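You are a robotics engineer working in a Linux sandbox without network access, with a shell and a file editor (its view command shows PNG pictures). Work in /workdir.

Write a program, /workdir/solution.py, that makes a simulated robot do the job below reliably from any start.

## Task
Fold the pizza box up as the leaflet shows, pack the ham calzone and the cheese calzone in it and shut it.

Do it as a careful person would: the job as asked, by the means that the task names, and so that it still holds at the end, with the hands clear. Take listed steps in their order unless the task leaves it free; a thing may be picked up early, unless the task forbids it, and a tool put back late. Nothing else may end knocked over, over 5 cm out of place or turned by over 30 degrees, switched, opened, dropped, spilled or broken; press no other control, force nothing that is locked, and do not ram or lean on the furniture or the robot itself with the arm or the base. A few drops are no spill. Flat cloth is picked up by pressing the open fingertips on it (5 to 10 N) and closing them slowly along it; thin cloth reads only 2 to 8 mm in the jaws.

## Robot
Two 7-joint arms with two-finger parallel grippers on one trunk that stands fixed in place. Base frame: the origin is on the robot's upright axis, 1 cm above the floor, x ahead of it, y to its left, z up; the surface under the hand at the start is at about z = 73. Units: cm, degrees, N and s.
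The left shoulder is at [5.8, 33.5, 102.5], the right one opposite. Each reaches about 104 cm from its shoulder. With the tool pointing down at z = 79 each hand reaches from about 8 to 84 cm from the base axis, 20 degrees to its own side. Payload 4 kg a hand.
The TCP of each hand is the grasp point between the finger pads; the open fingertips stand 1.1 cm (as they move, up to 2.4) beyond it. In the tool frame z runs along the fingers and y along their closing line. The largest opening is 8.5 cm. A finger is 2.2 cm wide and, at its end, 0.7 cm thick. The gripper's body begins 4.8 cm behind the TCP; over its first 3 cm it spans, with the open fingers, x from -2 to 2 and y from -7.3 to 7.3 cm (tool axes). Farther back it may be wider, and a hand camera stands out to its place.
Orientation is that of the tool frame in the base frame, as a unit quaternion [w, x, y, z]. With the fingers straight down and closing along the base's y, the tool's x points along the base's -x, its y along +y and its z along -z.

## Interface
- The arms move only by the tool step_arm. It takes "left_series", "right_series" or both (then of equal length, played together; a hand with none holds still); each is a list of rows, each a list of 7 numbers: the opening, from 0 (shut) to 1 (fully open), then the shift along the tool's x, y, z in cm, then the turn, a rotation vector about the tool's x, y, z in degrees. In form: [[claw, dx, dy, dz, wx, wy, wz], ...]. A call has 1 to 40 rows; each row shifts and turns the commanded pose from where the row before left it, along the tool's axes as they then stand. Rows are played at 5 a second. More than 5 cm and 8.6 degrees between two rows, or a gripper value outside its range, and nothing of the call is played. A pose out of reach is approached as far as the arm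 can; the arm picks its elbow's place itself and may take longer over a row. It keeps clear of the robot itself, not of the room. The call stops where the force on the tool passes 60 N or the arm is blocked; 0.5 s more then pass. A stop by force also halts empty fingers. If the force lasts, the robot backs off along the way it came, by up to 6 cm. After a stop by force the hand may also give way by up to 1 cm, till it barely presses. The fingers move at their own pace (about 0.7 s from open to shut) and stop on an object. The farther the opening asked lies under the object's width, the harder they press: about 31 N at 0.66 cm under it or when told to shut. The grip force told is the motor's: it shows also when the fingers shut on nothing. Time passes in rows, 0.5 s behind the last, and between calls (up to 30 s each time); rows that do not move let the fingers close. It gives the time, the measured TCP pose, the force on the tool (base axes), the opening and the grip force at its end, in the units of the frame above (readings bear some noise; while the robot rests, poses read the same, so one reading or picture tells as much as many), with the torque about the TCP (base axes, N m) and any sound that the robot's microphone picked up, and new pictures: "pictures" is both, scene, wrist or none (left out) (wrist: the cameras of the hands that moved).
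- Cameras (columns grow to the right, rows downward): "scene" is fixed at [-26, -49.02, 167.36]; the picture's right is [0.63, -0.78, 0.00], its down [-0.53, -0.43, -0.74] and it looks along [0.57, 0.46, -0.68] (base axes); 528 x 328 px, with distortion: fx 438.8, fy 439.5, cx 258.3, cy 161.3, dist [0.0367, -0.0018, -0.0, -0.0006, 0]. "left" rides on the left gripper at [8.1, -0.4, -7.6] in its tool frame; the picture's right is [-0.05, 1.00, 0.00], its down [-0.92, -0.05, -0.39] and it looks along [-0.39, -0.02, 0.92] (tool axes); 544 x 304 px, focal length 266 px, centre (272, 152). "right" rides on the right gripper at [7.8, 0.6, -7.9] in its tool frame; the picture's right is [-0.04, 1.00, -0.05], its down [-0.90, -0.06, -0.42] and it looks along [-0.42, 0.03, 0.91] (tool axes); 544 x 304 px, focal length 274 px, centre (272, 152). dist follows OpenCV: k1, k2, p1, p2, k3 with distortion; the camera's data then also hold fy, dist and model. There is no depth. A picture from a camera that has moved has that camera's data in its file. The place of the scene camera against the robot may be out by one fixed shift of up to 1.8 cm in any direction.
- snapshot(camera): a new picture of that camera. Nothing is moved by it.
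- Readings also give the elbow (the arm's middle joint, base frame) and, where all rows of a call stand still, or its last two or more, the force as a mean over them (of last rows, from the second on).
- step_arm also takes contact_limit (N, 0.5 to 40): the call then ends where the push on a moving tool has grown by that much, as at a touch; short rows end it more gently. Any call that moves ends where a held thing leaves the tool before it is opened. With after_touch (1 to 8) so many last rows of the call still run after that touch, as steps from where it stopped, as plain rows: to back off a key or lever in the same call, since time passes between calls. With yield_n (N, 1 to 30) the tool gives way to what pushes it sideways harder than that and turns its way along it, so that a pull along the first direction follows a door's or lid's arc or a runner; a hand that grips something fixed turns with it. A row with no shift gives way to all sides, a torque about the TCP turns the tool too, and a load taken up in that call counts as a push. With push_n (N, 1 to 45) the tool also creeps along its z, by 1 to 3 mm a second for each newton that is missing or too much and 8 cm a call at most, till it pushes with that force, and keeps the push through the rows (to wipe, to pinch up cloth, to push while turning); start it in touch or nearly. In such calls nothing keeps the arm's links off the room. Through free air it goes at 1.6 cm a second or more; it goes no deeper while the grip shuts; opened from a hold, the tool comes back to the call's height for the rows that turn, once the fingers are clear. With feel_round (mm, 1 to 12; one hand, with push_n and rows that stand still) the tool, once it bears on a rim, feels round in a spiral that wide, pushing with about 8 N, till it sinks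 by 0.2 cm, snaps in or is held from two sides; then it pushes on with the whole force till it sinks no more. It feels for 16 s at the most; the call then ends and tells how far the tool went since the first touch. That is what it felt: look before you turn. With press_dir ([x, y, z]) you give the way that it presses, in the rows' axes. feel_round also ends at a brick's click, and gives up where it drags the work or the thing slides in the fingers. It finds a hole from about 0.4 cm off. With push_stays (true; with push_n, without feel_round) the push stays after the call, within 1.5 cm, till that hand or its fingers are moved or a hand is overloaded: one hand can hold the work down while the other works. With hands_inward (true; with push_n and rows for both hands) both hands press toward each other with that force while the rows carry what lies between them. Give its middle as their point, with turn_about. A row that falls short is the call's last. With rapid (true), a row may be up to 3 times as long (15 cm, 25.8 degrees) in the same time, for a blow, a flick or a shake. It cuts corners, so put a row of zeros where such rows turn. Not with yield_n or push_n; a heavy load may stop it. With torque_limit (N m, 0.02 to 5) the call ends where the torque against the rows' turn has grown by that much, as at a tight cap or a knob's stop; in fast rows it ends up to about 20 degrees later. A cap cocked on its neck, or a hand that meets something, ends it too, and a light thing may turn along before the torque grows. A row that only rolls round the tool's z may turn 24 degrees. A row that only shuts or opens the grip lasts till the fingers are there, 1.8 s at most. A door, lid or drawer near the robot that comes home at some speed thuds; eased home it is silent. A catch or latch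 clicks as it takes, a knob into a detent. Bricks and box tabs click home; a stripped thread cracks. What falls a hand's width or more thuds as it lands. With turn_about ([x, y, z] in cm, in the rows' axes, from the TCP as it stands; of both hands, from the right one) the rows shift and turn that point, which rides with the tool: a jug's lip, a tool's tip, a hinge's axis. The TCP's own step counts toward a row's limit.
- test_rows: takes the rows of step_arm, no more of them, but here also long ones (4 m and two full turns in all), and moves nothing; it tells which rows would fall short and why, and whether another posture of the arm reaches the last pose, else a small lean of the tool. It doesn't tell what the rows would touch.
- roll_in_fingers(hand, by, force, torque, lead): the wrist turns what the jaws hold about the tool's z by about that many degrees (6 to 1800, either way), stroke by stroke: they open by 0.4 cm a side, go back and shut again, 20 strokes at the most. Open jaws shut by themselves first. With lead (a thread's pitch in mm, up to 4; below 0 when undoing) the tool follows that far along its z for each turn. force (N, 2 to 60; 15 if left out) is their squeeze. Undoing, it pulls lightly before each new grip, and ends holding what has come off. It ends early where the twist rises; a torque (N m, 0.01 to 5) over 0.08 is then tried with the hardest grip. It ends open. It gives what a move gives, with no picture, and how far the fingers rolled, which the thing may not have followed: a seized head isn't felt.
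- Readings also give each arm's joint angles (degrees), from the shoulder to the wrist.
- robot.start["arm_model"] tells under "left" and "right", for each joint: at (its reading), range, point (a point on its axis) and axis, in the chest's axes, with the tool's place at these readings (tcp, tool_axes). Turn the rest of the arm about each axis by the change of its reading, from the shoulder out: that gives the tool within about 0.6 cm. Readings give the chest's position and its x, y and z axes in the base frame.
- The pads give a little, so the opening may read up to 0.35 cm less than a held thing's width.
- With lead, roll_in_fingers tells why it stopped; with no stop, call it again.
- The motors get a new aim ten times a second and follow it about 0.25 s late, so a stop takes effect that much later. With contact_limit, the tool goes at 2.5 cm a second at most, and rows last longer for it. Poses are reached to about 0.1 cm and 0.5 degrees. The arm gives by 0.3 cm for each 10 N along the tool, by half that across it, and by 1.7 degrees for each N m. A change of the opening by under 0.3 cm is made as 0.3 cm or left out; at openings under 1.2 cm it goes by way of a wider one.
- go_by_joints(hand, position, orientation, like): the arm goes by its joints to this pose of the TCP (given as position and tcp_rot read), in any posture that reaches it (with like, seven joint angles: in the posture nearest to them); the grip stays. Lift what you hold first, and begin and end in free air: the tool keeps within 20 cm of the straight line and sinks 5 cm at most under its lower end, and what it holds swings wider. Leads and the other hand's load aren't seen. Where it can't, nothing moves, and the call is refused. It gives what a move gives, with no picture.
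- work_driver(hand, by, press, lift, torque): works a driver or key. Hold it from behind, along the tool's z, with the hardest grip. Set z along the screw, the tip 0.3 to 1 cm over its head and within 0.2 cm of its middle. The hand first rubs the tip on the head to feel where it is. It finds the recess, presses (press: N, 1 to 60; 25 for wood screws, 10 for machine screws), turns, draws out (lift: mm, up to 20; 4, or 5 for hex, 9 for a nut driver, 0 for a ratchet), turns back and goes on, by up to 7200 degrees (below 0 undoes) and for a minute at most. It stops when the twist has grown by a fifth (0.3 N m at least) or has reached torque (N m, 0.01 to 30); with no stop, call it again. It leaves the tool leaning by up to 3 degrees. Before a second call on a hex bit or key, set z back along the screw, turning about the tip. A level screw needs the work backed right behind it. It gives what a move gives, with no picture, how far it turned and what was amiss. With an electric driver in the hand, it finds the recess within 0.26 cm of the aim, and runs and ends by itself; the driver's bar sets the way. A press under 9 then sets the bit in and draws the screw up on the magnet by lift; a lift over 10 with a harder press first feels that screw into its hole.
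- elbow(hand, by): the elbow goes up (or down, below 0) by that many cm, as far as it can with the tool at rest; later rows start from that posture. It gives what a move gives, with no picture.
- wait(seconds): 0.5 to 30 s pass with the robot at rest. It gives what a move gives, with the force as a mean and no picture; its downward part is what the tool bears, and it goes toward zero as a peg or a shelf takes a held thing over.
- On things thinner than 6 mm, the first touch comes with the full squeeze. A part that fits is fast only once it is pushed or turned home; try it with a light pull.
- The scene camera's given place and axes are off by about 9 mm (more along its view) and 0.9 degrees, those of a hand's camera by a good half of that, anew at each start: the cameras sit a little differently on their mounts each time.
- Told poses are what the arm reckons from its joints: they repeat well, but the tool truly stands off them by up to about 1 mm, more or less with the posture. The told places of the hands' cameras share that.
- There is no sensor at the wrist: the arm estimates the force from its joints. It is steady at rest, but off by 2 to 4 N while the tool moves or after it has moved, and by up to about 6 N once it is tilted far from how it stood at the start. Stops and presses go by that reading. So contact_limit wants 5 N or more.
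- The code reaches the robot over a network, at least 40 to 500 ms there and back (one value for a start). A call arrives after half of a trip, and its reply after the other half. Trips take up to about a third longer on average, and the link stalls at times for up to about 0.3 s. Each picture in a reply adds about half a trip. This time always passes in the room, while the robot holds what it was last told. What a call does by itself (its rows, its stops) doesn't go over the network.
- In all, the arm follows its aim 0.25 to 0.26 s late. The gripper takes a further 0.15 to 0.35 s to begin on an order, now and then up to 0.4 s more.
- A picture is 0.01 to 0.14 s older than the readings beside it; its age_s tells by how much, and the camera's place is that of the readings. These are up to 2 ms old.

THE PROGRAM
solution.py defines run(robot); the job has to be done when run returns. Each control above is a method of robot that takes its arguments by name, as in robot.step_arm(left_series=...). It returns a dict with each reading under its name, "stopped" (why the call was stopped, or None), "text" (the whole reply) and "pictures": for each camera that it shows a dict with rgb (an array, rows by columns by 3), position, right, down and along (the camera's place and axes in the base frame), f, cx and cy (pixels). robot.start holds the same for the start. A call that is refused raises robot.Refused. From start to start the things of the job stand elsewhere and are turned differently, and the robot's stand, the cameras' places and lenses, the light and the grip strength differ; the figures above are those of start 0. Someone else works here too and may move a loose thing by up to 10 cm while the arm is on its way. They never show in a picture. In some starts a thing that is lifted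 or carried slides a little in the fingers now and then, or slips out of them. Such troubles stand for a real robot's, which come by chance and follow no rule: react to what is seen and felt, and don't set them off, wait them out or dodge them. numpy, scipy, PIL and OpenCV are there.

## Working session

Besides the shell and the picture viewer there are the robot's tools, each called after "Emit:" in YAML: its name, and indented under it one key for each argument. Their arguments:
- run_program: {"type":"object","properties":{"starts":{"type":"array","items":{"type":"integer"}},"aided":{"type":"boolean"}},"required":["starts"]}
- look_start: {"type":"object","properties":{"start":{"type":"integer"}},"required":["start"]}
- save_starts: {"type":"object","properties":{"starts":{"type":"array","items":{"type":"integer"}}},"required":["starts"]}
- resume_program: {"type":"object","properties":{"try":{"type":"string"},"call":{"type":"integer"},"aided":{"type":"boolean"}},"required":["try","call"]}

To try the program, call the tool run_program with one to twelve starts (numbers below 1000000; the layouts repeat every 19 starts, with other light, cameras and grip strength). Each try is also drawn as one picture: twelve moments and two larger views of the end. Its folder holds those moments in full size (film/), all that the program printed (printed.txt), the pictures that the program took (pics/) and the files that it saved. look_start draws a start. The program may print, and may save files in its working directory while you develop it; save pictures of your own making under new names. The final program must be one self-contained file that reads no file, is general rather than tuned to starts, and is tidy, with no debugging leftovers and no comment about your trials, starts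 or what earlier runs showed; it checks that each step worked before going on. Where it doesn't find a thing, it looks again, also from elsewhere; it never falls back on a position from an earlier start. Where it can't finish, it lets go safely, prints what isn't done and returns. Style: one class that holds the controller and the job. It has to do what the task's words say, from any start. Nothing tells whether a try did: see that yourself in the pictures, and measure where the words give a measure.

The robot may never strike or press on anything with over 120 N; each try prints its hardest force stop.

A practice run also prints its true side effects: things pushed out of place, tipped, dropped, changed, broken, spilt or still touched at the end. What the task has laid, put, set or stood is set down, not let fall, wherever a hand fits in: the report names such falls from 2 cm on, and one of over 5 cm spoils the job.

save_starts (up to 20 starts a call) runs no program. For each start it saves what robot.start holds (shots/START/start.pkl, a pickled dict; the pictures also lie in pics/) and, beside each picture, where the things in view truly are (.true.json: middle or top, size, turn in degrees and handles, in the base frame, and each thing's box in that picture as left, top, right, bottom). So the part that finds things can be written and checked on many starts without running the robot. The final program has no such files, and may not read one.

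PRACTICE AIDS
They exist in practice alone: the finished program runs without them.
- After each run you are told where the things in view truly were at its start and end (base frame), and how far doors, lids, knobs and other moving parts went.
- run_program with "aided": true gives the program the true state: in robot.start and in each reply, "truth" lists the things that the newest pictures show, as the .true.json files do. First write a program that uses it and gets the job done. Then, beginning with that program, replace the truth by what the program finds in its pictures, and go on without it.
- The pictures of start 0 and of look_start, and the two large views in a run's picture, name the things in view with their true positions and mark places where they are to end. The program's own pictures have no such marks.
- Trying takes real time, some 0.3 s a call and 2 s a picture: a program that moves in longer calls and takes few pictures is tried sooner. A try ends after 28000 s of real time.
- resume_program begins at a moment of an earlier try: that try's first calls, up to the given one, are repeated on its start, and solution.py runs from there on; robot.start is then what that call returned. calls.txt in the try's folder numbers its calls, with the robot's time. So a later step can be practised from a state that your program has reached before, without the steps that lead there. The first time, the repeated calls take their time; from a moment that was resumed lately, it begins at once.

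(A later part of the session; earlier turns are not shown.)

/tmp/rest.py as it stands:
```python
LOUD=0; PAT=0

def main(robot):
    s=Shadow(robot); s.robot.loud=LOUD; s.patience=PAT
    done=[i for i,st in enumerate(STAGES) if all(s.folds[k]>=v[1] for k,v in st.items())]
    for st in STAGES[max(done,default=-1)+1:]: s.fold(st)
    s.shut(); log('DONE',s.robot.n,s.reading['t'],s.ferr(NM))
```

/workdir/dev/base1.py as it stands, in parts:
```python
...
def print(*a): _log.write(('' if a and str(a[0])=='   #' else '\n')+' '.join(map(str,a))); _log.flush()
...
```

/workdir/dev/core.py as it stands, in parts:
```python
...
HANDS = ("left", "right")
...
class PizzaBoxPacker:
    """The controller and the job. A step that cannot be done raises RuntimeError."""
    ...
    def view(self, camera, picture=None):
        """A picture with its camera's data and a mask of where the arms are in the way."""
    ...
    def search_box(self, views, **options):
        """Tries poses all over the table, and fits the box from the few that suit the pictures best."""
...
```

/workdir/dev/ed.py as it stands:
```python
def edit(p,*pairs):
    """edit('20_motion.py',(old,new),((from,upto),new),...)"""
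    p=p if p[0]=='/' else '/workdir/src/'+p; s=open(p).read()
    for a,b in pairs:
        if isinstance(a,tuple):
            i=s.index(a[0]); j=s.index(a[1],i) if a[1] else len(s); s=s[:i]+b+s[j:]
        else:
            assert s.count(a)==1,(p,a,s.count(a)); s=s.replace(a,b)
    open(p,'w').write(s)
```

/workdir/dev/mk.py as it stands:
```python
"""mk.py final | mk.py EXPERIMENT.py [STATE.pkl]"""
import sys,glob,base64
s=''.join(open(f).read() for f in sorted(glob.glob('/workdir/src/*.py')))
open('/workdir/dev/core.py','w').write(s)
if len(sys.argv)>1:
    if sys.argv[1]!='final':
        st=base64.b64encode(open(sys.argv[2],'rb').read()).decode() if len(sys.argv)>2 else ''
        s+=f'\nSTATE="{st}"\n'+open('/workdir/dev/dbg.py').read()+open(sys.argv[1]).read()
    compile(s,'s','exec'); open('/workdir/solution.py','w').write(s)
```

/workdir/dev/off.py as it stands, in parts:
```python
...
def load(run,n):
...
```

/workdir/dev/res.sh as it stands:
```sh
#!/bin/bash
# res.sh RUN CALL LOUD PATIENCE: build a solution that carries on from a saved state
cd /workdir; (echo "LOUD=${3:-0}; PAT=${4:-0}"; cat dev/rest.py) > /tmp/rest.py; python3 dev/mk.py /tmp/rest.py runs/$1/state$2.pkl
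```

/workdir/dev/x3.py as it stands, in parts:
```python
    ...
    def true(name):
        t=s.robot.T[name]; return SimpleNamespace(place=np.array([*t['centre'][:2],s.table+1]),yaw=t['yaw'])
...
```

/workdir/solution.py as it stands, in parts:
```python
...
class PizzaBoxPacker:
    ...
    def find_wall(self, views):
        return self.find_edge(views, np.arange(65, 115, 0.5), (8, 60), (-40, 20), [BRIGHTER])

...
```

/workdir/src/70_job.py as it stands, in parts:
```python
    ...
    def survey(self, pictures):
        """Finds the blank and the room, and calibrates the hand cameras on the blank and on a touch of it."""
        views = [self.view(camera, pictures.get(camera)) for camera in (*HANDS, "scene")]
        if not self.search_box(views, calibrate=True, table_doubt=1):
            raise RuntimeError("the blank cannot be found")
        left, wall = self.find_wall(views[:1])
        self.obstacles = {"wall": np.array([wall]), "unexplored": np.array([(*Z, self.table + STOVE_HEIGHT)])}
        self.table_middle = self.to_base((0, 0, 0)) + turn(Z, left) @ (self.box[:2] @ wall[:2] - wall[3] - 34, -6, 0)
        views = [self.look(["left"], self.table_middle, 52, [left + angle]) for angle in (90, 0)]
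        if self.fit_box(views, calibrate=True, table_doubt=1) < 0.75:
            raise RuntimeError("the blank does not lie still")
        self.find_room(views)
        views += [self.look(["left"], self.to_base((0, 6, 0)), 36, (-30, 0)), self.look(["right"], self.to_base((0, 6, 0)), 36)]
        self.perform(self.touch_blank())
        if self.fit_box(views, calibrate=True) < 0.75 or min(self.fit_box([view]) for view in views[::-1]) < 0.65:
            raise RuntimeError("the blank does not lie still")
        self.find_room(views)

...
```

```bash
cd /workdir; cat src/30_box.py src/40_fold.py
```

```text
    # ---- The box as a model ----

    def to_base(self, points):
        return np.asarray(points, float) @ turn(Z, self.box[2]).T + (*self.box[:2], self.table)

    def to_box(self, points):
        return (np.asarray(points, float) - (*self.box[:2], self.table)) @ turn(Z, self.box[2])

    def spread(self, boxes, points):
        """Where box points lie in the base frame for each of many poses of the box."""
        return points @ turn(Z, -boxes[..., 2]) + (boxes * (1, 1, 0) + Z * self.table)[..., None, :]

    @staticmethod
    def panels(folds):
        """The outline of each panel in the box frame, at the middle of the card, for these fold angles."""
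        front, top, inner = -HALF - WALL, -HALF - WALL - WALL_TOP, -HALF - WALL - WALL_TOP - INNER_WALL
        back, edge = HALF + WALL, HALF + WALL

        def mirrored(*half):
            return list(half) + [(-x, y) for x, y in reversed(half)]

        # name: parent, a point on the crease, the way out from it, outline
        parts = {
            "floor": (None, None, None, mirrored((HALF, -HALF), (HALF, HALF))),
            "front": ("floor", (0, -HALF), -Y, mirrored((HALF, -HALF), (HALF, front))),
            "top": ("front", (0, front), -Y, mirrored((7.3, front), (7.3, top))),
            "inner": ("top", (0, top), -Y, mirrored((7.3, top), (7.1, inner), (5.8, inner), (5.6, inner - 0.27),
                                                    (2.7, inner - 0.27), (2.5, inner))),
            "back": ("floor", (0, HALF), Y, mirrored((HALF, HALF), (HALF, back))),
            "lid": ("back", (0, back), Y, mirrored((LID_HALF, back), (LID_HALF, LID_END))),
            "flap": ("lid", (0, LID_END), Y, mirrored((6.7, LID_END), (5.5, LID_END + FLAP)))}
        for sx in (-1, 1):
            side = [(HALF, -EAR_CREASE), (edge, -EAR_CREASE), (edge, EAR_CREASE), (HALF, EAR_CREASE)]
            wing = [(LID_HALF, 12.4), (8.5, 12.9), (9.6, 14.0), (10.3, 15.2), (LID_HALF + WING, 16.3),
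                    (LID_HALF + WING, 24.2), (LID_HALF, 25.4)]
            parts[f"side{sx}"] = "floor", (sx * HALF, 0), sx * X, np.array(side) * (sx, 1)
            parts[f"wing{sx}"] = "lid", (sx * LID_HALF, 0), sx * X, np.array(wing) * (sx, 1)
            for sy, end in ((-1, EAR_CREASE + FRONT_EAR), (1, EAR_CREASE + BACK_EAR)):
                ear = [(7.8, EAR_CREASE), (7.8, end), (10.8, end), (11.8, end - 2), (11.8, EAR_CREASE)]
                parts[f"ear{sx}{sy}"] = f"side{sx}", (0, sy * EAR_CREASE), sy * Y, np.array(ear) * (sx, sy)
        outlines = {}
        for name, (_, _, _, outline) in parts.items():
            points, link = np.c_[outline, np.full(len(outline), CARD / 2)], name
            while link != "floor":
                parent, crease, out, _ = parts[link]
                pivot = np.r_[crease, CARD / 2]
                points, link = (points - pivot) @ turn(np.cross(out, Z), folds[link]).T + pivot, parent
            outlines[name] = points
        return outlines

    def card_points(self, folds):
        """Points on the rims of the panels that stand off the table."""
        points = np.vstack([along_line(outline, 1.2) for outline in self.panels(folds).values()])
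        return points[points[:, 2] > 1.5]

    def finger(self, point, axes, facing=(0, 0, 0)):
        """The pose that puts the shut fingers' tip on a box point: its lowest rim, or the one toward `facing`."""
        lead = axes.T @ (facing - Z / 2)
        rim = np.clip(lead[:2] * 8, -1, 1) * (FINGER_WIDTH / 2, FINGER_THICKNESS)
        axes = turn(Z, self.box[2]) @ axes
        return self.to_base(point) - axes @ (*rim, TIP), axes

    def jaws(self, point, axes, width):
        """The pose and opening that put the middle between the open fingertips on a box point."""
        tip = TIP + 5.715 * (np.sqrt(1 - (width / 11.43 - 0.103) ** 2) - 0.9947)
        axes = turn(Z, self.box[2]) @ axes
        return self.to_base(point) - axes[:, 2] * tip, axes, width

    # ---- Planning: a stroke is a list of key poses, with a cost and a tag that names it ----

    def pin_choices(self, spots, folds):
        """Poses that put the lowest corner of the shut fingers on a spot (x, y, z, cost) and keep off raised card."""
        leans = [(0, 0)] + list(product((14, 26, 38), range(0, 360, 30)))
        choices = list(product(range(0, 360, 45), leans))
        axes = np.array([attitude(heading, *lean) for heading, lean in choices])
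        corners = np.c_[np.clip(-8 * axes[:, 2, :2], -1, 1) * (FINGER_WIDTH / 2, FINGER_THICKNESS),
                        np.full(len(axes), TIP)]
        spots = np.repeat(np.array(spots, float), len(axes), 0)
        copies = len(spots) // len(axes)
        places = spots[:, :3] - np.tile(np.einsum("nij,nj->ni", axes, corners), (copies, 1))
        costs = spots[:, 3] + np.tile([(lean / 30) ** 2 for _, (lean, _) in choices], copies)
        axes = np.tile(axes, (copies, 1, 1))
        balls = places[:, None] + HAND_BALLS[:, :3] @ np.swapaxes(axes, 1, 2)
        card = np.vstack([self.card_points(each) for each in folds])
        keep = self.gap(balls, card, 0.9, first=0 if spots[0, 2] < 1 else 2) > 0
        keep &= self.on_table(self.to_base(spots[:, :3]), 1.5)
        return self.to_base(places[keep])[:, None], turn(Z, self.box[2]) @ axes[keep, None], costs[keep]

    @staticmethod
    def stacked(strokes):
        places, axes = (np.array([[pose[part] for pose in poses] for poses, _, _ in strokes]) for part in (0, 1))
        return places, axes, [cost for _, cost, _ in strokes]

    def plan_solo(self, strokes, hands=HANDS):
        """Picks the hand and the stroke that suit each other best."""
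        best = SimpleNamespace(cost=np.inf)
        for hand in hands if strokes else ():
            work = self.postures(hand, *self.stacked(strokes))
            if len(work.costs) and work.costs[0] < best.cost:
                poses, _, tag = strokes[work.index[0]]
                best = SimpleNamespace(cost=work.costs[0], hand=hand, poses=poses, tag=tag, swivel=work.swivels[0],
                                       balls=work.balls[0], pin=None)
        return best

    def pick_pin(self, pins, hold, stroke_balls, limit=np.inf):
        """The best of the holder's postures that leaves room for a stroke of the other arm, or None."""
        alive = np.arange(min(np.searchsorted(hold.costs, limit), 1200))
        gaps = np.full(len(alive), 99.0)
        for balls in stroke_balls[::-1]:
            gaps = np.minimum(gaps, self.gap(hold.balls[alive, 0], balls, RADII))
            alive, gaps = alive[gaps > 0.3], gaps[gaps > 0.3]
        arm = stroke_balls[:, WRIST_BALL:]
        arms = self.gap(hold.balls[alive, 0], arm.reshape(-1, 3), np.tile(RADII[WRIST_BALL:], len(arm)), first=WRIST_BALL)
        costs = hold.costs[alive] + np.maximum(0, 2.5 - gaps) + np.maximum(0, 3 - arms / 3) ** 2
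        if costs.min(initial=np.inf) >= limit:
            return None
        best = alive[costs.argmin()]
        return SimpleNamespace(cost=costs.min(), swivel=hold.swivels[best], balls=hold.balls[best],
                               pose=(pins[0][hold.index[best], 0], pins[1][hold.index[best], 0]))

    def plan_pair(self, strokes, pins, alone=0):
        """Picks a hand, a stroke and a pin for the other hand. The first `alone` poses are passed without the pin."""
        best = SimpleNamespace(cost=np.inf)
        for hand in HANDS if strokes else ():
            work = self.postures(hand, *self.stacked(strokes))
            if not len(work.costs) or work.costs[0] > best.cost:
                continue
            places, axes, costs = pins
            strain = np.maximum(norm((places - self.shoulder[OTHER[hand]])[:, 0, :2]) - PIN_REACH + 2, 0) / 4
            hold = self.postures(OTHER[hand], places, axes, costs + strain)
            for index, swivel, balls, cost in zip(work.index, work.swivels, work.balls, work.costs):
                pin = self.pick_pin(pins, hold, balls[alone:], best.cost - cost)
                if pin:
                    poses, _, tag = strokes[index]
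                    best = SimpleNamespace(cost=cost + pin.cost, hand=hand, poses=poses, tag=tag, swivel=swivel,
                                           balls=balls, pin=pin)
        return best

    def take_places(self, plan):
        """Brings the working hand to where its stroke begins, after the other has pinned the box if that is planned."""
        if plan.cost == np.inf:
            raise RuntimeError("the work is out of reach")
        if plan.pin:
            holder, (place, axes), balls = OTHER[plan.hand], plan.pin.pose, plan.pin.balls
            self.travel(holder, (place + Z * 8, axes), plan.pin.swivel, np.vstack([balls, balls + Z * 8]))
            self.track_box([holder])
            self.pin(holder, *plan.pin.pose)
        self.travel(plan.hand, plan.poses[0][:2], plan.swivel, plan.balls)

    # ---- Folding: each step yields its plan, and goes on once the hands have taken their places ----

    def plan_stroke(self, points, choices, spots, support, **after):
        """Plans a stroke through box points. The `support` point has to lie on the table."""
        strokes = [([self.finger(point, axes) for point in points], cost, axes)
                   for axes, cost in choices if self.on_table(self.to_base(support))]
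        return self.plan_pair(strokes, self.pin_choices(spots, [self.folds, self.folds | after]))

    def at_crease(self, crease, out, axes):
        """Two ways to name a pose of the finger's leading rim: by distance and height, or behind a tilted panel."""
        axes = turn(np.cross(out, Z), 2) @ axes

        def at(far, high):
            return self.finger(np.r_[crease, high] + out * far, axes, -out)

        def behind(angle, radius):
            return at(radius * cos(angle) + CARD / 2 * sin(angle), radius * sin(angle) + CARD / 2 * (1 - cos(angle)))

        return at, behind

    def follow_holder(self):
        """The pinned box goes along where the holding hand gives way."""
        place, axes = self.pose(self.pinning)
        shift = (place - self.aim[self.pinning][0]) * (1, 1, 0)
        self.box, self.aim[self.pinning] = self.box + shift, (place, axes)

    def lift_edge(self, hand, at, length):
        """Bears on a flat panel's edge and leads it up by friction, time and again, until the finger gets below it.

        A long panel is pushed only lightly on the way up, lest it buckle at its other creases.
        """
        def pressing(radius, angle, force, depth=0.1):
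            place, axes = at(radius * cos(angle), radius * sin(angle) - depth)
            push = turn(np.cross(out, Z), angle) @ (Z * CREASE_TORQUE / length * min(angle / 20, 1) - out * force)
            return place + give @ push, axes

        out, give, flat = at(1, 0)[0] - at(0, 0)[0], self.give(hand), 0
        for vigour in (1, 1, 1.15, 1.3, 1.5, 1.5):
            idle, force, depth = self.force(hand), min(480 / length ** 2, 18) * vigour, 0.22 * vigour ** 2
            self.stroke(hand, [at(length + 0.7, 0.8), at(length + 0.7, -depth), pressing(length, 0, max(force, 16), depth)], rest=1)
            self.follow_holder()
            reach = (self.pose(hand)[0] - at(0, 0)[0]) @ out
            if (self.force(hand) - idle) @ (out - Z / 2) < 5:
                if flat or vigour > 1.4:
                    return
                continue
            self.stroke(hand, [pressing(reach, angle, force) for angle in range(0, 41 if reach < flat - 0.25 else 61, 10)])
            if reach < flat - 0.25:
                return
            flat = max(flat, reach)
            self.stroke(hand, [at(length * 0.7, length * 0.9), at(length + 0.7, length * 0.55)])
        raise RuntimeError("the finger finds no hold on the card's edge")

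    def raise_panel(self, name, crease, out, length, peak, spots):
        """Lifts a flat panel until the finger gets behind it, then bends it over to `peak` degrees."""
        keys = (length + 2, 8), (length + 2, 0), (length / 2 * cos(peak), max(length * sin(peak), 1.5))
        heading = bearing(out)
        overhangs = not self.on_table(self.to_base(np.r_[crease, 0] + out * (length + 1)), 1)
        choices = [(axes, cost + AWKWARD * overhangs)
                   for axes, cost in attitudes((heading, heading + 180), (heading - 90, heading + 90))]
        hand, axes = yield self.plan_stroke([np.r_[crease, high] + out * far for far, high in keys], choices, spots,
                                            np.r_[crease, 0] + out, **{name: min(peak, 80)})
        at, behind = self.at_crease(crease, out, axes)
        self.descend(hand, at(length + 1, 6.5), at(length + 1, 1.5))
        self.lift_edge(hand, at, length)
        self.glide(hand, [behind(angle, length - 0.9) for angle in np.linspace(45, peak, 9)], 0.5, 10, contact_limit=40)
        self.stroke(hand, [*(behind(angle, length - 0.6) for angle in np.linspace(min(peak, 150), 70, 5)),
                           at(length / 2, max(length + 1.5, 7))])

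    def raise_side(self, sx):
        spots = [(-sx * x, y, CARD, abs(y) / 4) for x, y in ((4.5, 0), (4.5, 3.5), (4.5, -3.5), (2.5, 0))]
        return self.raise_panel(f"side{sx}", (sx * HALF, 0), sx * X, WALL, 185, spots)

    def raise_wing(self, sx):
        spots = [(-sx * x, 20 + y, CARD, abs(y) / 4) for x, y in ((4, 0), (4, 3), (4, -3.5), (2.5, 0))]
        return self.raise_panel(f"wing{sx}", (sx * LID_HALF, 20), sx * X, WING, 168, spots)

    def raise_flap(self):
        spots = [(x, 15, CARD, abs(x) / 4) for x in (-3, -1.5, 0, 1.5, 3)]
        return self.raise_panel("flap", (0, LID_END), Y, FLAP, 112, spots)

    def turn_ear(self, sx, sy):
        """Sweeps an ear round the end of its side wall into the box."""
        keys = np.array([(12, 6.5, 8), (12, 6.5, 1.2), (8, 10.5, 1.2), (5, 5, 1.2)]) * (sx, sy, 1)
        spots = [(-sx * x, -sy * y, CARD, 0) for x, y in ((4.5, 0), (4, 4), (0, 4), (4, -3), (-3, 4))]
        hand, axes = yield self.plan_stroke(keys, attitudes(range(0, 360, 90), range(0, 360, 90), [14]), spots, (0, 0, 0))

        def behind(angle, high=1.2, gap=0.0):
            along, facing = np.array([-sx * sin(angle), sy * cos(angle), 0]), np.array([sx * cos(angle), sy * sin(angle), 0])
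            gap += CARD / 2 + abs(facing @ axes)[:2] @ (FINGER_WIDTH / 2, FINGER_THICKNESS) + 3 * max(facing @ axes[:, 2], 0)
            return self.jaws((sx * 7.75, sy * EAR_CREASE, high) + 3.2 * along + gap * facing, axes, 0)

        self.descend(hand, behind(-60, 6.5, 1.5), behind(-60, gap=1.5))
        self.glide(hand, [behind(angle) for angle in np.linspace(-60, 155, 15)], pace=0.8, rest=6)
        self.glide(hand, [*(behind(angle) for angle in np.linspace(155, 80, 5)), behind(80, 7)], pace=1.2)

    def raise_front(self):
        return self.raise_panel("front", (0, -HALF), -Y, FRONT, 90, FRONT_PINS)

    def astride(self, outer, inner, axes):
        """The pose and opening that put the two fingertips on these (y, z) points, a little toward the camera's side."""
        span, (y, z) = np.subtract(inner, outer), np.add(inner, outer) / 2
        middle = 2 * axes[0, 0], y, z + abs(axes[2, 0]) * FINGER_WIDTH / 2
        return self.jaws(middle, turn(X, np.degrees(np.arctan2(span[1], span[0]))) @ axes, norm(span))

    def plan_astride(self, keys, points=()):
        """Plans a stroke of the open jaws across the front wall, after one of the shut fingers through `points`."""
        strokes = [([self.finger(point, axes) for point in points] + [self.astride(*tips, axes) for tips in keys], cost, axes)
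                   for heading in (0, 180) for axes, cost in attitudes([heading], [heading], (12, 24))]
        spots = [(x, y + 1, z, cost) for x, y, z, cost in FRONT_PINS]
        return self.plan_pair(strokes, self.pin_choices(spots, [self.folds]))

    def crease_top(self):
        """Pinches the upright front down to the wall's top and swings the wall out, which breaks that crease alone."""
        def pinching(angle):
            tip = -HALF - WALL * cos(angle), CARD + (WALL - 0.15) * sin(angle)
            return self.astride(tip, tip, axes)

        lead = [((-16.5, high), (-9, high)) for high in (10, 3.5)]
        for angle, inner in ((40, -8.6), (55, -8.4), (70, -7.5), (90, -6.5)):
            lead.append(((-HALF - 0.3 - FRONT * cos(angle), FRONT * sin(angle) - 2), (inner, FRONT * sin(angle) - 2)))
        lead.append(((-8.2, WALL + CARD + 0.2), (-6.9, WALL + CARD + 0.2)))
        hand, axes = yield self.plan_astride([lead[0], lead[-1], ((-12, 1), (-12, 1))])
        self.set_jaws(hand, 7.5)
        self.descend(hand, *(self.astride(*tips, axes) for tips in lead))
        self.gripping = hand
        self.stroke(hand, [pinching(90)], rest=5)
        if self.reading[hand + "_width"] < 0.05:
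            raise RuntimeError("the jaws miss the front wall")
        self.stroke(hand, [pinching(angle) for angle in range(80, 0, -15)], rest=8)
        self.stroke(hand, [pinching(angle) for angle in (20, 35, 48)])
        self.let_go()
        self.rise(hand, 10)

    def roll_inner_wall(self):
        """Presses the ears down, rolls the inner wall over them between the jaws and rocks it until its tabs click."""
        def rock(*tilts):
            for tilt in tilts:
                width = self.reading[hand + "_width"]
                middle = 2 * axes[0, 0], -7.8 + width / 2 + min(tilt, 0) * 0.03, 0.9 + abs(axes[2, 0]) * FINGER_WIDTH / 2
                self.stroke(hand, [self.jaws(middle, turn(X, tilt) @ axes, width)[:2]], pace=0.3, rest=1)

        shut = [(tip, tip) for tip in ((-16, 10), (-16, 5), (-11.7, 6.2), (-9.3, 6.8), (-7, 6.6), (-5.2, 5.6), (-4.3, 4.8))]
        outer = (-9.5, 5.6), (-9.3, 3.3), (-7.8, 2.7), (-7.9, 2.1), (-8, 1.3), (-8, 0.7)
        inner = (-4, 4.7), (-3.9, 4.2), (-3.7, 3.8), (-4.1, 2.2), (-4.7, 1.3), (-5.4, 0.7)
        keys = [*shut, *zip(outer, inner)]
        on_ears = [(sx * x, -7.4, z) for sx in (-1, 1) for x, z in ((5, 10), (6.9, 5.4), (5, 4.15), (5, 10))]
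        hand, axes = yield self.plan_astride([keys[i] for i in (0, 7, 9, 12)], on_ears[:3:2] + on_ears[6:7])
        self.stroke(hand, [self.finger(point, axes) for point in on_ears], limit=25)
        self.clicks = 0
        self.stroke(hand, [self.astride(*tips, axes) for tips in keys], limit=25)
        self.gripping = hand
        self.set_jaws(hand, 0)
        if self.reading[hand + "_width"] > 3.4:
            raise RuntimeError("the inner wall does not go over the ears")
        for _ in range(8):
            if self.clicks:
                self.folds = self.after("inner")
                return rock(-8, 10, 0)
            rock(-8, 10)
        raise RuntimeError("the tabs do not click home")

    @staticmethod
    def on_lid(back, lid, far, deep):
        """The box point that lies `far` along the lid and `deep` on its inner side, for these fold angles."""
        return (0, HALF, CARD / 2) + turn(X, back) @ (Y * WALL + turn(X, lid) @ (0, far, deep))

    def crease_back(self):
        """Takes a wing in the jaws and swings the lid and the back wall up as one piece."""
        def holding(sx, axes, angle, back_off=0.0):
            axes = turn(X, min(angle, 40)) @ axes
            point = self.on_lid(angle, 0, 6.7, 1.2) + X * sx * (LID_HALF + 0.05) - axes[:, 2] * back_off
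            return self.jaws(point, axes, 0)[:2]

        strokes = [([holding(sx, attitude(heading, lean, 90), *key) for key in ((0, 7), (0,), (55,), (30, 6))],
                    0, (sx, attitude(heading, lean, 90))) for sx, heading, lean in product((-1, 1), (90, 270), (10, 20))]
        spots = [(x, y, CARD, 0) for x, y in product((-3.5, 0, 3.5), (-2.5, 1))]
        hand, (sx, axes) = yield self.plan_pair(strokes, self.pin_choices(spots, [self.folds | {"back": 90}]))
        self.set_jaws(hand, 2.5)
        self.descend(hand, holding(sx, axes, 0, 6), holding(sx, axes, 0))
        self.gripping = hand
        self.set_jaws(hand, 0)
        self.glide(hand, [holding(sx, axes, angle) for angle in np.linspace(0, 55, 12)], rest=5)
        self.glide(hand, [holding(sx, axes, angle) for angle in np.linspace(55, 27, 6)])
        self.let_go()
        self.glide(hand, [holding(sx, axes, 27, 7)])

    def raise_back(self):
        """Pushes the lid from behind until the back wall stands and the lid's own crease is broken."""
        def behind(axes, angle, under, off=0.0):
            point = self.on_lid(min(angle, 90), max(angle - 90, 0), LID - under * (angle > 90), -CARD / 2)
            return self.finger(point + Y * off - Z * under * (angle <= 90), axes, -Y)

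        keys = (20, -8, 3), (20, 3.5, 3), (90, 2), (140, 2)
        strokes = [([behind(axes, *key) for key in keys], cost, axes) for axes, cost in attitudes((90, 270), (0, 180))]
        spots = [(x, -7.45, WALL + CARD, abs(x) / 8) for x in (-3, 0, 3)]
        hand, axes = yield self.plan_pair(strokes, self.pin_choices(spots, [self.folds | {"back": 90, "lid": 50}]))
        self.descend(hand, behind(axes, *keys[1]))
        self.glide(hand, [behind(axes, a, np.interp(a, (20, 60), (3.5, 2))) for a in range(20, 141, 5)], pace=1, rest=10)
        self.glide(hand, [*(behind(axes, a, 2) for a in range(130, 50, -10)), behind(axes, 55, -6)], pace=1.5)

    def shut_lid(self):
        """Leads the lid down by its flap and tucks that in, while the other hand backs the box."""
        def on_flap(axes, back, lid, flap, far, rim, shift=(0, 0, 0)):
            spot = far * np.array([cos(flap), sin(flap)]) + CARD / 2 * np.array([sin(flap), -cos(flap)])
            return self.finger(self.on_lid(back, lid, LID + spot[0], spot[1]) + shift, axes, rim * Y)

        back, lid, flap = (self.folds[name] for name in ("back", "lid", "flap"))
        lead = [(back, lid, flap, 2.3, -1, (0, 2, 5)), (back, lid, flap, 2.3, -1, (0, 2, -0.5)), (58, 28, flap, 2.4, -1),
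                (72, 34, flap, 2.6, -1), (86, 39, flap, 1.2, 1), (90, 50, flap + 3, 2.2, 1)]
        tuck = [(90, *angles, 2, 1, (0, ahead, 0)) for *angles, ahead in
                ((50, flap + 3, -0.4), (56, 72, -0.1), (63, 86, 0.1), (72, 104, 0.2), (81, 100, 0.2))]
        at_edge = not self.on_table(self.to_base(self.panels(self.folds)["floor"]), 2.5).all()
        strokes = [([on_flap(axes, *key) for key in (lead[0], lead[-1], tuck[-1])], cost + AWKWARD * at_edge, axes)
                   for axes, cost in attitudes((90, 270), (0, 180))]
        stops = [([self.finger((0, HALF + CARD / 2 - 0.4, 3.4), turn(X, -3) @ axes, -Y)], cost / 2, None)
                 for axes, cost in attitudes((90, 270), range(0, 181, 45))]
        plan = self.plan_pair(strokes, self.stacked(stops), alone=1)
        backing, plan.pin = getattr(plan, "pin", None), None
        hand, axes = yield plan
        backer, (stop, stop_axes), rear = OTHER[hand], backing.pose, turn(Z, self.box[2]) @ Y
        self.stroke(hand, [on_flap(axes, *key) for key in lead], limit=20)
        self.folds = self.folds | {"back": 90, "lid": 50}
        if not self.try_travel(backer, (stop + 2 * rear + Z * 8, stop_axes), backing.swivel):
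            self.glide(hand, [on_flap(axes, *key) for key in lead[::-1]], pace=0.6)
            raise RuntimeError("the hand finds no way behind the box")
        self.descend(backer, (stop + 2 * rear, stop_axes), (stop, stop_axes))
        self.stroke(hand, [on_flap(axes, *key) for key in tuck], pace=0.4, rest=5, limit=30)
        self.glide(hand, [(self.aim[hand][0] - 2 * rear, self.aim[hand][1])], pace=0.05)
        self.glide(hand, [self.finger((0, y, 9), axes, Y) for y in (-8.5, -3.8)], pace=0.8)
        self.stroke(hand, [self.finger((0, -3.8, WALL + CARD + 0.1), axes, Y)], pace=0.4, rest=5, limit=30)
        self.glide(backer, [(stop + 2 * rear, stop_axes)], pace=0.8)

    def slide_box(self, way):
        """Takes a side wall in the jaws and slides the box over the table through a chain of poses."""
        def holding(sx, axes):
            place, axes = self.finger((sx * (HALF + 0.15), 0, 1.2), axes)
            place, axes = self.to_box(place), turn(Z, -self.box[2]) @ axes
            poses = list(zip(self.spread(way, place[None])[:, 0], turn(Z, way[:, 2]) @ axes))
            return [(poses[0][0] + Z * 7, poses[0][1]), *poses, (poses[-1][0] + Z * 7, poses[-1][1])]

        strokes = [(holding(sx, axes), cost, (sx, axes)) for sx in (-1, 1) if self.folds[f"side{sx}"] > 70
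                   for axes, cost in attitudes((90, 270), (90, 270), [20])]
        hand, grip = yield self.plan_solo(strokes)
        way[0] = self.box
        poses = holding(*grip)
        self.set_jaws(hand, 2.5)
        self.descend(hand, *poses[:2])
        self.gripping = hand
        self.set_jaws(hand, 0)
        self.glide(hand, poses[2:-1], pace=0.8, rest=2)
        self.box = way[-1]
```

```bash
cd /workdir; cat dev/off.py dev/rest.py dev/full.py; ls shots/0 shots/0/pics; cat dev/sv.py | head -40
```

```text
"""Offline access to the views saved by Shadow."""
import sys,glob,pickle,json,time
from core import *
from PIL import Image
np.set_printoptions(precision=1,suppress=True,linewidth=200)
def load(run,n):
    d=f'/workdir/runs/{run}'; reading,T,B,D=pickle.load(open(f'{d}/view{n}.pkl','rb'))
    s=PizzaBoxPacker.__new__(PizzaBoxPacker); s.__dict__.update(D); s.reading=reading; s.T=T; s.B=B
    eyes={h:s.pose(h)[0]+s.pose(h)[1]@s.cameras[h][0] for h in HANDS}
    F=[f for f in sorted(glob.glob(d+'/pics/*t.png'),key=lambda p:int(p.split('/')[-1].split('_')[0])) if norm(json.load(open(f[:-4]+'.json'))['position']-eyes[f.split('_')[-1][:-4]])<.15]
    ns=sorted(int(f.split('view')[-1][:-4]) for f in glob.glob(d+'/view*.pkl')); A=sorted(glob.glob(d+'/pics/*t.png'),key=lambda p:int(p.split('/')[-1].split('_')[0]))
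    f=min(F,key=lambda f:abs(A.index(f)-len(A)-ns.index(n)+len(ns)))
    pic=json.load(open(f[:-4]+'.json')); pic['rgb']=np.array(Image.open(f).convert('RGB')); s.file=f
    s.v=s.view(f.split('_')[-1][:-4],pic); s.v.rgb=pic['rgb']
    return s
def overlay(s,v=None,k=2):
    v=v or s.v; im=cv2.resize(v.rgb,None,fx=k,fy=k,interpolation=cv2.INTER_CUBIC)
    keep,lift,_=s.seen_rims(s.to_box(v.place),s.folds)
    for p in s.project(v,s.to_base(s.rims(s.folds)[0][keep]+lift)): cv2.circle(im,tuple(np.int32((p+.5)*k)),2,(255,0,0),-1)
    return im
def sheet(ims,cols=2,out='/workdir/v/a.png'):
    ims=list(ims); ims+= [ims[0]*0]*(-len(ims)%cols)
    Image.fromarray(np.vstack([np.hstack(ims[i:i+cols]) for i in range(0,len(ims),cols)])).save(out)

def main(robot):
    s=Shadow(robot); s.robot.loud=LOUD; s.patience=PAT
    done=[i for i,st in enumerate(STAGES) if all(s.folds[k]>=v[1] for k,v in st.items())]
    for st in STAGES[max(done,default=-1)+1:]: s.fold(st)
    s.pack(); s.shut(); log('DONE',s.robot.n,s.reading['t'],s.ferr(NM))

def main(robot):
    s=Shadow(robot); s.patience=3
    s.do_job(); log('DONE',s.robot.n,s.reading['t'],s.ferr(['back','lid','flap']))
shots/0:
pics
start.pkl

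shots/0/pics:
000_left.json
000_left.png
000_left.true.json
000_right.json
000_right.png
000_right.true.json
000_scene.json
000_scene.png
000_scene.true.json
from vis import *
import glob,os
def runs(): return sorted(glob.glob('/workdir/runs/049_*')+glob.glob('/workdir/runs/050_*'),key=lambda d:int(d.split('start')[1]))
def load(d):
    i=int(d.split('start')[1]); s,st=job(i); V,T,B=pickle.load(open(d+'/views.pkl','rb'))
    for v in V: v.rgb=np.float32(v.rgb); v.colour=np.log(cv2.GaussianBlur(v.rgb,(0,0),.8)+8)
    if os.path.exists(d+'/cal.pkl'): s.box,s.table,s.mounts=pickle.load(open(d+'/cal.pkl','rb'))
    if os.path.exists(d+'/room.pkl'): s.__dict__.update(pickle.load(open(d+'/room.pkl','rb')))
    return i,s,V,T,B
if __name__=='__main__':
  for d in runs():
    i,s,V,T,B=load(d); S=pickle.load(open(glob.glob(d+'/state*.pkl')[0],'rb')); s.box,s.table,s.mounts=S['box'],S['table'],S['mounts']
    z=np.mean([T[k]['pivot'][2] for k in T if 'pivot' in T[k]]+[T['pizza box']['centre'][2]])-.15
    r=s.fit_box(V[:2]+V[3:7],True,1.0); print(i,np.array(r),s.box-B,'dz %.2f'%(s.table-z),T['pizza box']['foot_top_z'][0],'%.2f'%s.table,s.mounts['left'],s.mounts['right'])
    pickle.dump((s.box,s.table,s.mounts),open(d+'/cal.pkl','wb'))
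```

```bash
cd /workdir; cat src/60_room.py
```

```text
    # ---- Seeing the room and the food ----

    def grid(self, origin, angle, aheads, asides, high=0.0):
        """Points over the table, in rows that lie one behind the other in the direction of `angle`."""
        points = np.stack(np.meshgrid(aheads, asides, self.table + high, indexing="ij"), -1)[:, :, 0]
        return points @ turn(Z, -angle) + (*origin[:2], 0)

    def colours(self, view, grid, hide_box=False):
        """The logarithms of the colours at a grid of points; NaN where they are not seen."""
        image = view.colour.copy()
        for outline in self.panels(self.folds).values() if hide_box else ():
            corners = [np.int32(self.project(view, self.to_base(outline)))]
            cv2.polylines(cv2.fillPoly(image, corners, [np.nan] * 3), corners, True, [np.nan] * 3, 8)
        return self.sample(view, image, self.project(view, grid))

    def find_edge(self, views, angles, aheads, asides, changes):
        """The line on the table, within a span from the box, beyond which the colour changes most in one of some ways.

        Returns the direction across it and the plane whose normal points back from it to the box.
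        """
        best, aheads = (-np.inf,), np.arange(*aheads, 0.25)
        for angle in angles:
            grid = self.grid(self.box, angle, aheads, np.arange(*asides))
            colours = np.hstack([self.colours(view, grid, hide_box=True) for view in views])
            colours[np.tile(self.distance(grid, "food") < 1, len(views))] = np.nan
            rises = np.nansum(np.clip((colours[4:] - colours[:-4]) @ np.transpose(changes), -0.3, 0.3), 1).max(1)
            best = max(best, (rises.max(), angle, aheads[rises.argmax() + 2]))
        strength, angle, far = best
        if strength < 2:
            raise RuntimeError("the room round the box cannot be made out")
        return angle, -np.array([cos(angle), sin(angle), 0, far + self.box[:2] @ (cos(angle), sin(angle))])

    def find_wall(self, views):
        return self.find_edge(views, np.arange(65, 115, 0.5), (8, 60), (-40, 20), [BRIGHTER])

    def find_room(self, views):
        """Finds the wall on the left, the stove on the right, the table's front edge and the leaflet at its back."""
        left, wall = self.find_wall(views)
        to_wall = self.box[:2] @ wall[:2] - wall[3]
        self.obstacles = {"wall": np.array([wall])}
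        _, stove = self.find_edge(views, [left - 180], (55 - to_wall, 85 - to_wall), (-10, 35), [-BRIGHTER])
        to_stove = self.box[:2] @ stove[:2] - stove[3]
        _, front = self.find_edge(views, [left + 90], (4, 30), (-to_wall, to_stove), [-BRIGHTER, 2 * WARMER])
        self.table_edges = np.array([wall, stove, front])
        self.obstacles["stove"] = np.array([stove, -front + (0, 0, 0, 3), (*Z, self.table + STOVE_HEIGHT)])
        self.obstacles["pots"] = np.array([stove - (0, 0, 0, 3), -front - (0, 0, 0, 25), (*Z, self.table + POT_HEIGHT)])
        self.find_food(views)
        ahead, foot = self.find_edge(views, np.arange(-115, -65) + left, (12, 55), (3 - to_stove, to_wall - 3), [BRIGHTER])
        face = turn(Z, ahead) @ (-cos(LEAFLET_LEAN), 0, sin(LEAFLET_LEAN))
        self.obstacles["leaflet"] = np.array([(*face, face @ (foot[:3] * foot[3] + Z * self.table)),
                                              (*Z, self.table + LEAFLET_HEIGHT)])

    def on_table(self, points, margins=0.0):
        return (points @ self.table_edges[:, :3].T > self.table_edges[:, 3] + margins).all(-1)

    def warmth(self, view, grid, hide_box=False):
        """By how much each point of a grid is more golden than the table and the card, and how many times brighter."""
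        around = self.grid(self.box, 0, np.arange(-70.0, 70), np.arange(-70.0, 70))
        table, colours = self.colours(view, around, hide_box)[self.on_table(around)], self.colours(view, grid, hide_box)
        return (colours @ WARMER - np.nanpercentile(table @ WARMER, 20),
                np.exp(colours @ BRIGHTER - np.nanmedian(table @ BRIGHTER)))

    def find_food(self, views):
        """Finds the golden patches on the table, which are the board and the calzones, and makes obstacles of them."""
        grid = self.grid(self.box, 0, np.arange(-45, 45, 0.4), np.arange(-70, 60, 0.4), BOARD)
        warmth, brightness = np.stack([self.warmth(view, grid, hide_box=True) for view in views], 1)
        warmth *= np.clip(brightness - 0.3, 1, 2)
        golden = ((warmth > 0.3).sum(0) > (warmth < 0.3).sum(0)) & (abs(self.to_box(grid)[..., :2]).max(-1) > HALF)
        golden = cv2.morphologyEx(np.uint8(golden & self.on_table(grid, (1.5, 0, 0.5))), cv2.MORPH_OPEN, np.ones((6, 6)))
        self.obstacles = {name: planes for name, planes in self.obstacles.items() if "food" not in name}
        self.patches = []
        for contour in cv2.findContours(golden, cv2.RETR_EXTERNAL, cv2.CHAIN_APPROX_SIMPLE)[0]:
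            middle, size, angle = cv2.minAreaRect(np.float32(grid[contour[:, 0, 1], contour[:, 0, 0], :2]))
            normals = turn(Z, angle + np.arange(0, 360, 90)) @ X
            sides = np.c_[normals, normals[:, :2] @ middle + np.tile(size, 2) / 2]
            name = f"food {len(self.patches)}" + (" on the board" if np.prod(size) > 150 else "")
            self.obstacles[name] = np.vstack([sides, (*Z, self.table + BOARD + CALZONE_HEIGHT)])
            self.patches.append(np.array([*middle, self.table + BOARD]))

    def find_calzones(self, view, middle, reach, slope=np.eye(3)):
        """The calzones that a picture shows on a plane round a place, by their half-moon outline."""
        steps = np.arange(-reach - 6, reach + 6, 0.12)
        grid = middle + self.grid((0, 0), 0, steps, steps, 0.6 - self.table) @ slope.T
        ahead, aside = np.gradient(self.colours(view, grid) @ np.c_[BRIGHTER, 2 * WARMER], 0.12, axis=(0, 1))
        *edges, power = (gaussian_filter(part.sum(-1), 1) for part in
                         (ahead ** 2 - aside ** 2, 2 * ahead * aside, ahead ** 2 + aside ** 2))
        edges = turn(Z, np.arange(0, 360, 10))[:, :2, 0] @ np.stack(edges, 1) / (power[:, None] + 0.16)
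        edges = np.float32(np.nan_to_num(edges, nan=0.25))
        outline = along_line(CALZONE, 0.6)[:-1]
        tangents = np.roll(outline, -1, 0) - np.roll(outline, 1, 0)
        normals = bearing(tangents) + 90
        size, yaws, scores = len(steps) - 100, np.arange(0, 360, 3), []
        for yaw in yaws:
            cells = np.int32(outline @ turn(Z, -yaw) / 0.12 + 50.5)
            fits = [edges[i:i + size, round(normal / 5) % 36, j:j + size] for (i, j, _), normal in zip(cells, normals + yaw)]
            arcs = np.array([arc.mean(0) for arc in np.array_split(fits, 7)])
            scores.append((arcs.mean(0) + arcs.min(0)) / 2)
        grid, found = grid[50:-50, 50:-50], []
        scores = np.array(scores) * cv2.erode(np.uint8(~(self.warmth(view, grid)[0] < 0.3)), np.ones((19, 19)))
        while scores.max() > 0.5:
            k, i, j = np.unravel_index(scores.argmax(), scores.shape)
            found.append(SimpleNamespace(place=grid[i, j] - slope[:, 2] * 0.6, yaw=yaws[k], score=scores.max()))
            scores *= norm(grid - grid[i, j]) > 4
        return found

    def find_perched(self, view, spot):
        """The calzones near a spot that lie across the top of a wall rather than flat below it."""
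        x, y, _ = self.to_box(spot)
        out = np.sign(x) * X if abs(x) > -y else -Y
        found = self.find_calzones(view, self.to_base((x, y, BOARD / 2)), 10)
        for slope in turn(turn(Z, self.box[2] + 90) @ out, np.arange(-26, 27, 13)):
            found += self.find_calzones(view, self.to_base(np.where(out, out * HALF, (x, y, WALL + CARD))), 5, slope)
        return [each for each in found if each.place[2] > self.table + PERCHED
                and all(other.score <= each.score or norm((other.place - each.place)[:2]) > 4 for other in found)]
```

Emit:
save_starts:
  starts: [58,6001,6002,6003,6004,6005,6006,6007,6008,6009,6010,6011,6012,6013,6014,6015,6016,6017,6018,6019]

```text
shots/58: start.pkl, pics/000_scene.true.json, pics/000_right.true.json, pics/000_left.true.json
shots/6001: start.pkl, pics/000_scene.true.json, pics/000_right.true.json, pics/000_left.true.json
shots/6002: start.pkl, pics/000_scene.true.json, pics/000_right.true.json, pics/000_left.true.json
shots/6003: start.pkl, pics/000_scene.true.json, pics/000_right.true.json, pics/000_left.true.json
shots/6004: start.pkl, pics/000_scene.true.json, pics/000_right.true.json, pics/000_left.true.json
shots/6005: start.pkl, pics/000_scene.true.json, pics/000_right.true.json, pics/000_left.true.json
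shots/6006: start.pkl, pics/000_scene.true.json, pics/000_right.true.json, pics/000_left.true.json
shots/6007: start.pkl, pics/000_scene.true.json, pics/000_right.true.json, pics/000_left.true.json
shots/6008: start.pkl, pics/000_scene.true.json, pics/000_right.true.json, pics/000_left.true.json
shots/6009: start.pkl, pics/000_scene.true.json, pics/000_right.true.json, pics/000_left.true.json
shots/6010: start.pkl, pics/000_scene.true.json, pics/000_right.true.json, pics/000_left.true.json
shots/6011: start.pkl, pics/000_scene.true.json, pics/000_right.true.json, pics/000_left.true.json
shots/6012: start.pkl, pics/000_scene.true.json, pics/000_right.true.json, pics/000_left.true.json
shots/6013: start.pkl, pics/000_scene.true.json, pics/000_right.true.json, pics/000_left.true.json
shots/6014: start.pkl, pics/000_scene.true.json, pics/000_right.true.json, pics/000_left.true.json
shots/6015: start.pkl, pics/000_scene.true.json, pics/000_right.true.json, pics/000_left.true.json
shots/6016: start.pkl, pics/000_scene.true.json, pics/000_right.true.json, pics/000_left.true.json
shots/6017: start.pkl, pics/000_scene.true.json, pics/000_right.true.json, pics/000_left.true.json
shots/6018: start.pkl, pics/000_scene.true.json, pics/000_right.true.json, pics/000_left.true.json
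shots/6019: start.pkl, pics/000_scene.true.json, pics/000_right.true.json, pics/000_left.true.json
```

```bash
cd /workdir; cat > /tmp/s2.py <<'E'
from off import *
import os
from multiprocessing import Pool
def one(n):
    st=pickle.load(open(f'/workdir/shots/{n}/start.pkl','rb'))
    T={t['name']:t for c in ('scene','left') for t in (lambda j: j if isinstance(j,list) else j.get('things') or list(j.values())[0])(json.load(open(f'/workdir/shots/{n}/pics/000_{c}.true.json')))}
    b=T['pizza box']; B=np.array([*b['centre'][:2],b['yaw']])
    out=f'{n} L{int(n)%19}'
    for name,sl in (('all',slice(3)),('scene',slice(2,3)),('hands',slice(2))):
        s=PizzaBoxPacker(SimpleNamespace(start=st))
        V=[s.view(c,st['pictures'][c]) for c in (*HANDS,'scene')]
        fb=s.fit_box; R=[]
        def spy(*a,**k): R.append(fb(*a,**k)); return R[-1]
        s.fit_box=spy
        ok=s.search_box(V[sl],calibrate=True,table_doubt=1)
        out+=f' | {name} {len(R)} {max(R):.2f} '+(f'{(s.box-B+180)%360-180} {s.table-b["centre"][2]+.15:.1f}' if ok else 'X')
    return out
if __name__=='__main__':
    for o in Pool(2).imap(one,sys.argv[1:]): print(o,flush=True)
E
time OMP_NUM_THREADS=1 dev/py /tmp/s2.py 58 $(seq 6001 6019)
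```

```text
58 L1 | all 8 0.65 X | scene 1 0.95 [ 0.7 -1.6 -1.3] 0.4 | hands 1 0.96 [ 0.  -0.1 -0.1] 0.3
6001 L16 | all 1 0.98 [ 0.  -0.3  0.4] 1.0 | scene 1 0.94 [-0.2 -1.3  0. ] 1.2 | hands 1 0.98 [0.1 0.1 0.3] 0.9
6002 L17 | all 1 0.97 [-0.2 -0.7 -0.9] 0.4 | scene 1 0.96 [-1.2 -1.1 -0.3] 1.3 | hands 1 0.96 [ 0.1 -0.3 -0.7] -0.1
6003 L18 | all 1 0.97 [-0.8  0.1 -0. ] 1.0 | scene 1 0.95 [-0.5 -0.   0.1] 1.3 | hands 1 0.98 [-0.8  0.1 -0.1] 0.7
6004 L0 | all 1 0.97 [-0.8 -0.7 -0.8] 0.3 | scene 1 0.97 [-1.3 -2.8 -1.4] 1.8 | hands 1 0.97 [-0.2  0.  -0.6] -0.2
6005 L1 | all 1 0.98 [-0.1 -0.2 -0.2] 0.7 | scene 1 0.96 [-0.2  0.1 -0.3] 0.7 | hands 1 0.98 [-0.1 -0.2 -0.2] 0.7
6006 L2 | all 1 0.95 [-0.2 -0.1  0.1] 0.3 | scene 1 0.94 [ 0.4 -0.2  0.2] 1.1 | hands 1 0.94 [-0.1 -0.   0.1] -0.1
6007 L3 | all 2 0.97 [-0.2 -0.5 -0.1] 0.5 | scene 1 0.94 [-1.5 -0.6 -0.3] 1.1 | hands 1 0.96 [ 0.1 -0.3  0.3] 0.3
6008 L4 | all 1 0.70 [-0.3 -0.2 -0.5] 0.1 | scene 1 0.83 [-2.2  1.5 -0.3] 1.9 | hands 1 0.95 [-0.1 -0.1 -0.2] -0.0
6009 L5 | all 1 0.98 [0. 0. 0.] 0.2 | scene 1 0.95 [ 0.5  0.1 -0.1] 0.2 | hands 1 0.98 [-0.2  0.   0. ] 0.1
6010 L6 | all 1 0.98 [-0.8 -0.   0.1] 0.6 | scene 1 0.95 [-1.5 -0.5  0.3] 0.3 | hands 1 0.98 [-0.7  0.3  0. ] 0.6
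6011 L7 | all 1 0.97 [-0.  -0.1 -0.3] 0.3 | scene 1 0.95 [-0.7  1.  -0.1] 0.6 | hands 1 0.98 [ 0.1 -0.4 -0.3] 0.3
6012 L8 | all 1 0.98 [-0.6  0.1  0.1] 0.6 | scene 1 0.96 [-0.9  0.5  0.8] 0.8 | hands 1 0.96 [-0.5  0.1 -0.3] 0.3
6013 L9 | all 1 0.95 [ 0.  -0.2 -0.2] -0.0 | scene 1 0.94 [-0.5 -2.3  0.3] 1.1 | hands 1 0.95 [ 0.2  0.4 -0.2] -0.4
6014 L10 | all 1 0.97 [-0.3  0.5 -0.1] 0.4 | scene 1 0.95 [-0.7  2.1  0. ] 0.9 | hands 1 0.98 [-0.2 -0.3 -0.1] 0.1
6015 L11 | all 1 0.98 [ 0.1  0.5 -0.1] 0.8 | scene 1 0.98 [ 1.5  0.4 -0.1] 1.8 | hands 1 0.96 [-0.3  0.8 -0.2] 0.1
6016 L12 | all 1 0.66 [-0.5 -0.5 -0.4] -0.2 | scene 1 0.96 [0.4 1.6 0.3] 1.4 | hands 1 0.98 [-0.6 -0.5 -0.4] -0.0
6017 L13 | all 1 0.96 [-0.2 -0.5 -0.3] 0.7 | scene 1 0.94 [ 0.5 -0.8 -0.9] 1.3 | hands 1 0.96 [-0.2 -0.2 -0. ] 0.4
6018 L14 | all 1 0.98 [-0.4 -0.8 -0.9] 1.2 | scene 1 0.97 [-0.7 -1.2 -0.5] 2.1 | hands 1 0.96 [-0.3  0.  -0.9] -0.3
6019 L15 | all 1 0.97 [-0.3  0.5 -0.7] -0.0 | scene 1 0.94 [-0.2  1.3 -0.8] 0.4 | hands 1 0.98 [-0.3 -0.1 -0.6] -0.1
real	1m22.632s
user	2m15.833s
sys	0m16.036s
```

```bash
cd /workdir; cat > /tmp/e.py <<'E'
from ed import edit
edit('70_job.py',('''        if not self.search_box(views, calibrate=True, table_doubt=1):
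            raise RuntimeError("the blank cannot be found")
        left, wall = self.find_wall(views[:1])''','''        if not any(self.search_box(some, calibrate=True, table_doubt=1) for some in (views[:2], views[2:])):
            raise RuntimeError("the blank cannot be found")
        left, wall = self.find_wall(views[:1] if pictures else views)'''))
E
dev/py /tmp/e.py; dev/res.sh 079_start59 172 1 1; sed -i 's/for st in STAGES\[max(done,default=-1)+1:\]: s.fold(st)/s.fold(STAGES[4]); return/' solution.py; tail -5 solution.py; grep -n "^17[0-9]\|inspect" runs/079_start59/log.txt | head -20
```

```text
def main(robot):
    s=Shadow(robot); s.robot.loud=LOUD; s.patience=PAT
    done=[i for i,st in enumerate(STAGES) if all(s.folds[k]>=v[1] for k,v in st.items())]
    s.fold(STAGES[4]); return
    s.pack(); s.shut(); log('DONE',s.robot.n,s.reading['t'],s.ferr(NM))
6:  inspect 56 0.94 err[-0.  -0.1 -0.2] LS=88/88 RS=89/88
11:  inspect 112 0.93 err[-0.  -0.1 -0.1] LFE=84/83 RFE=83/82 LBE=86/84 RBE=83/81
13:  inspect 126 0.88 err[-0.1 -0.1 -0.2] 
15:  inspect 151 0.86 err[-0.1 -0.1 -0.4] FW=46/40 WT=0/9
17:  inspect 172 0.86 err[-0.1 -0.  -0.2] WT=38/40
18:172 roll_inner_wall  r c2.0 lean 0 26
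20:  inspect 207 0.67 err[-0.  -0.8 -0.2] FW=62/53 IW=34/21
24:  inspect 228 0.42 err[-35.7  -3.2  -2.7] FW=25/42 IW=35/15
33:    self.inspect(stage)
34:  File "solution.py", line 1616, in inspect
35:    try: return super().inspect(creases)
36:  File "solution.py", line 1099, in inspect
```

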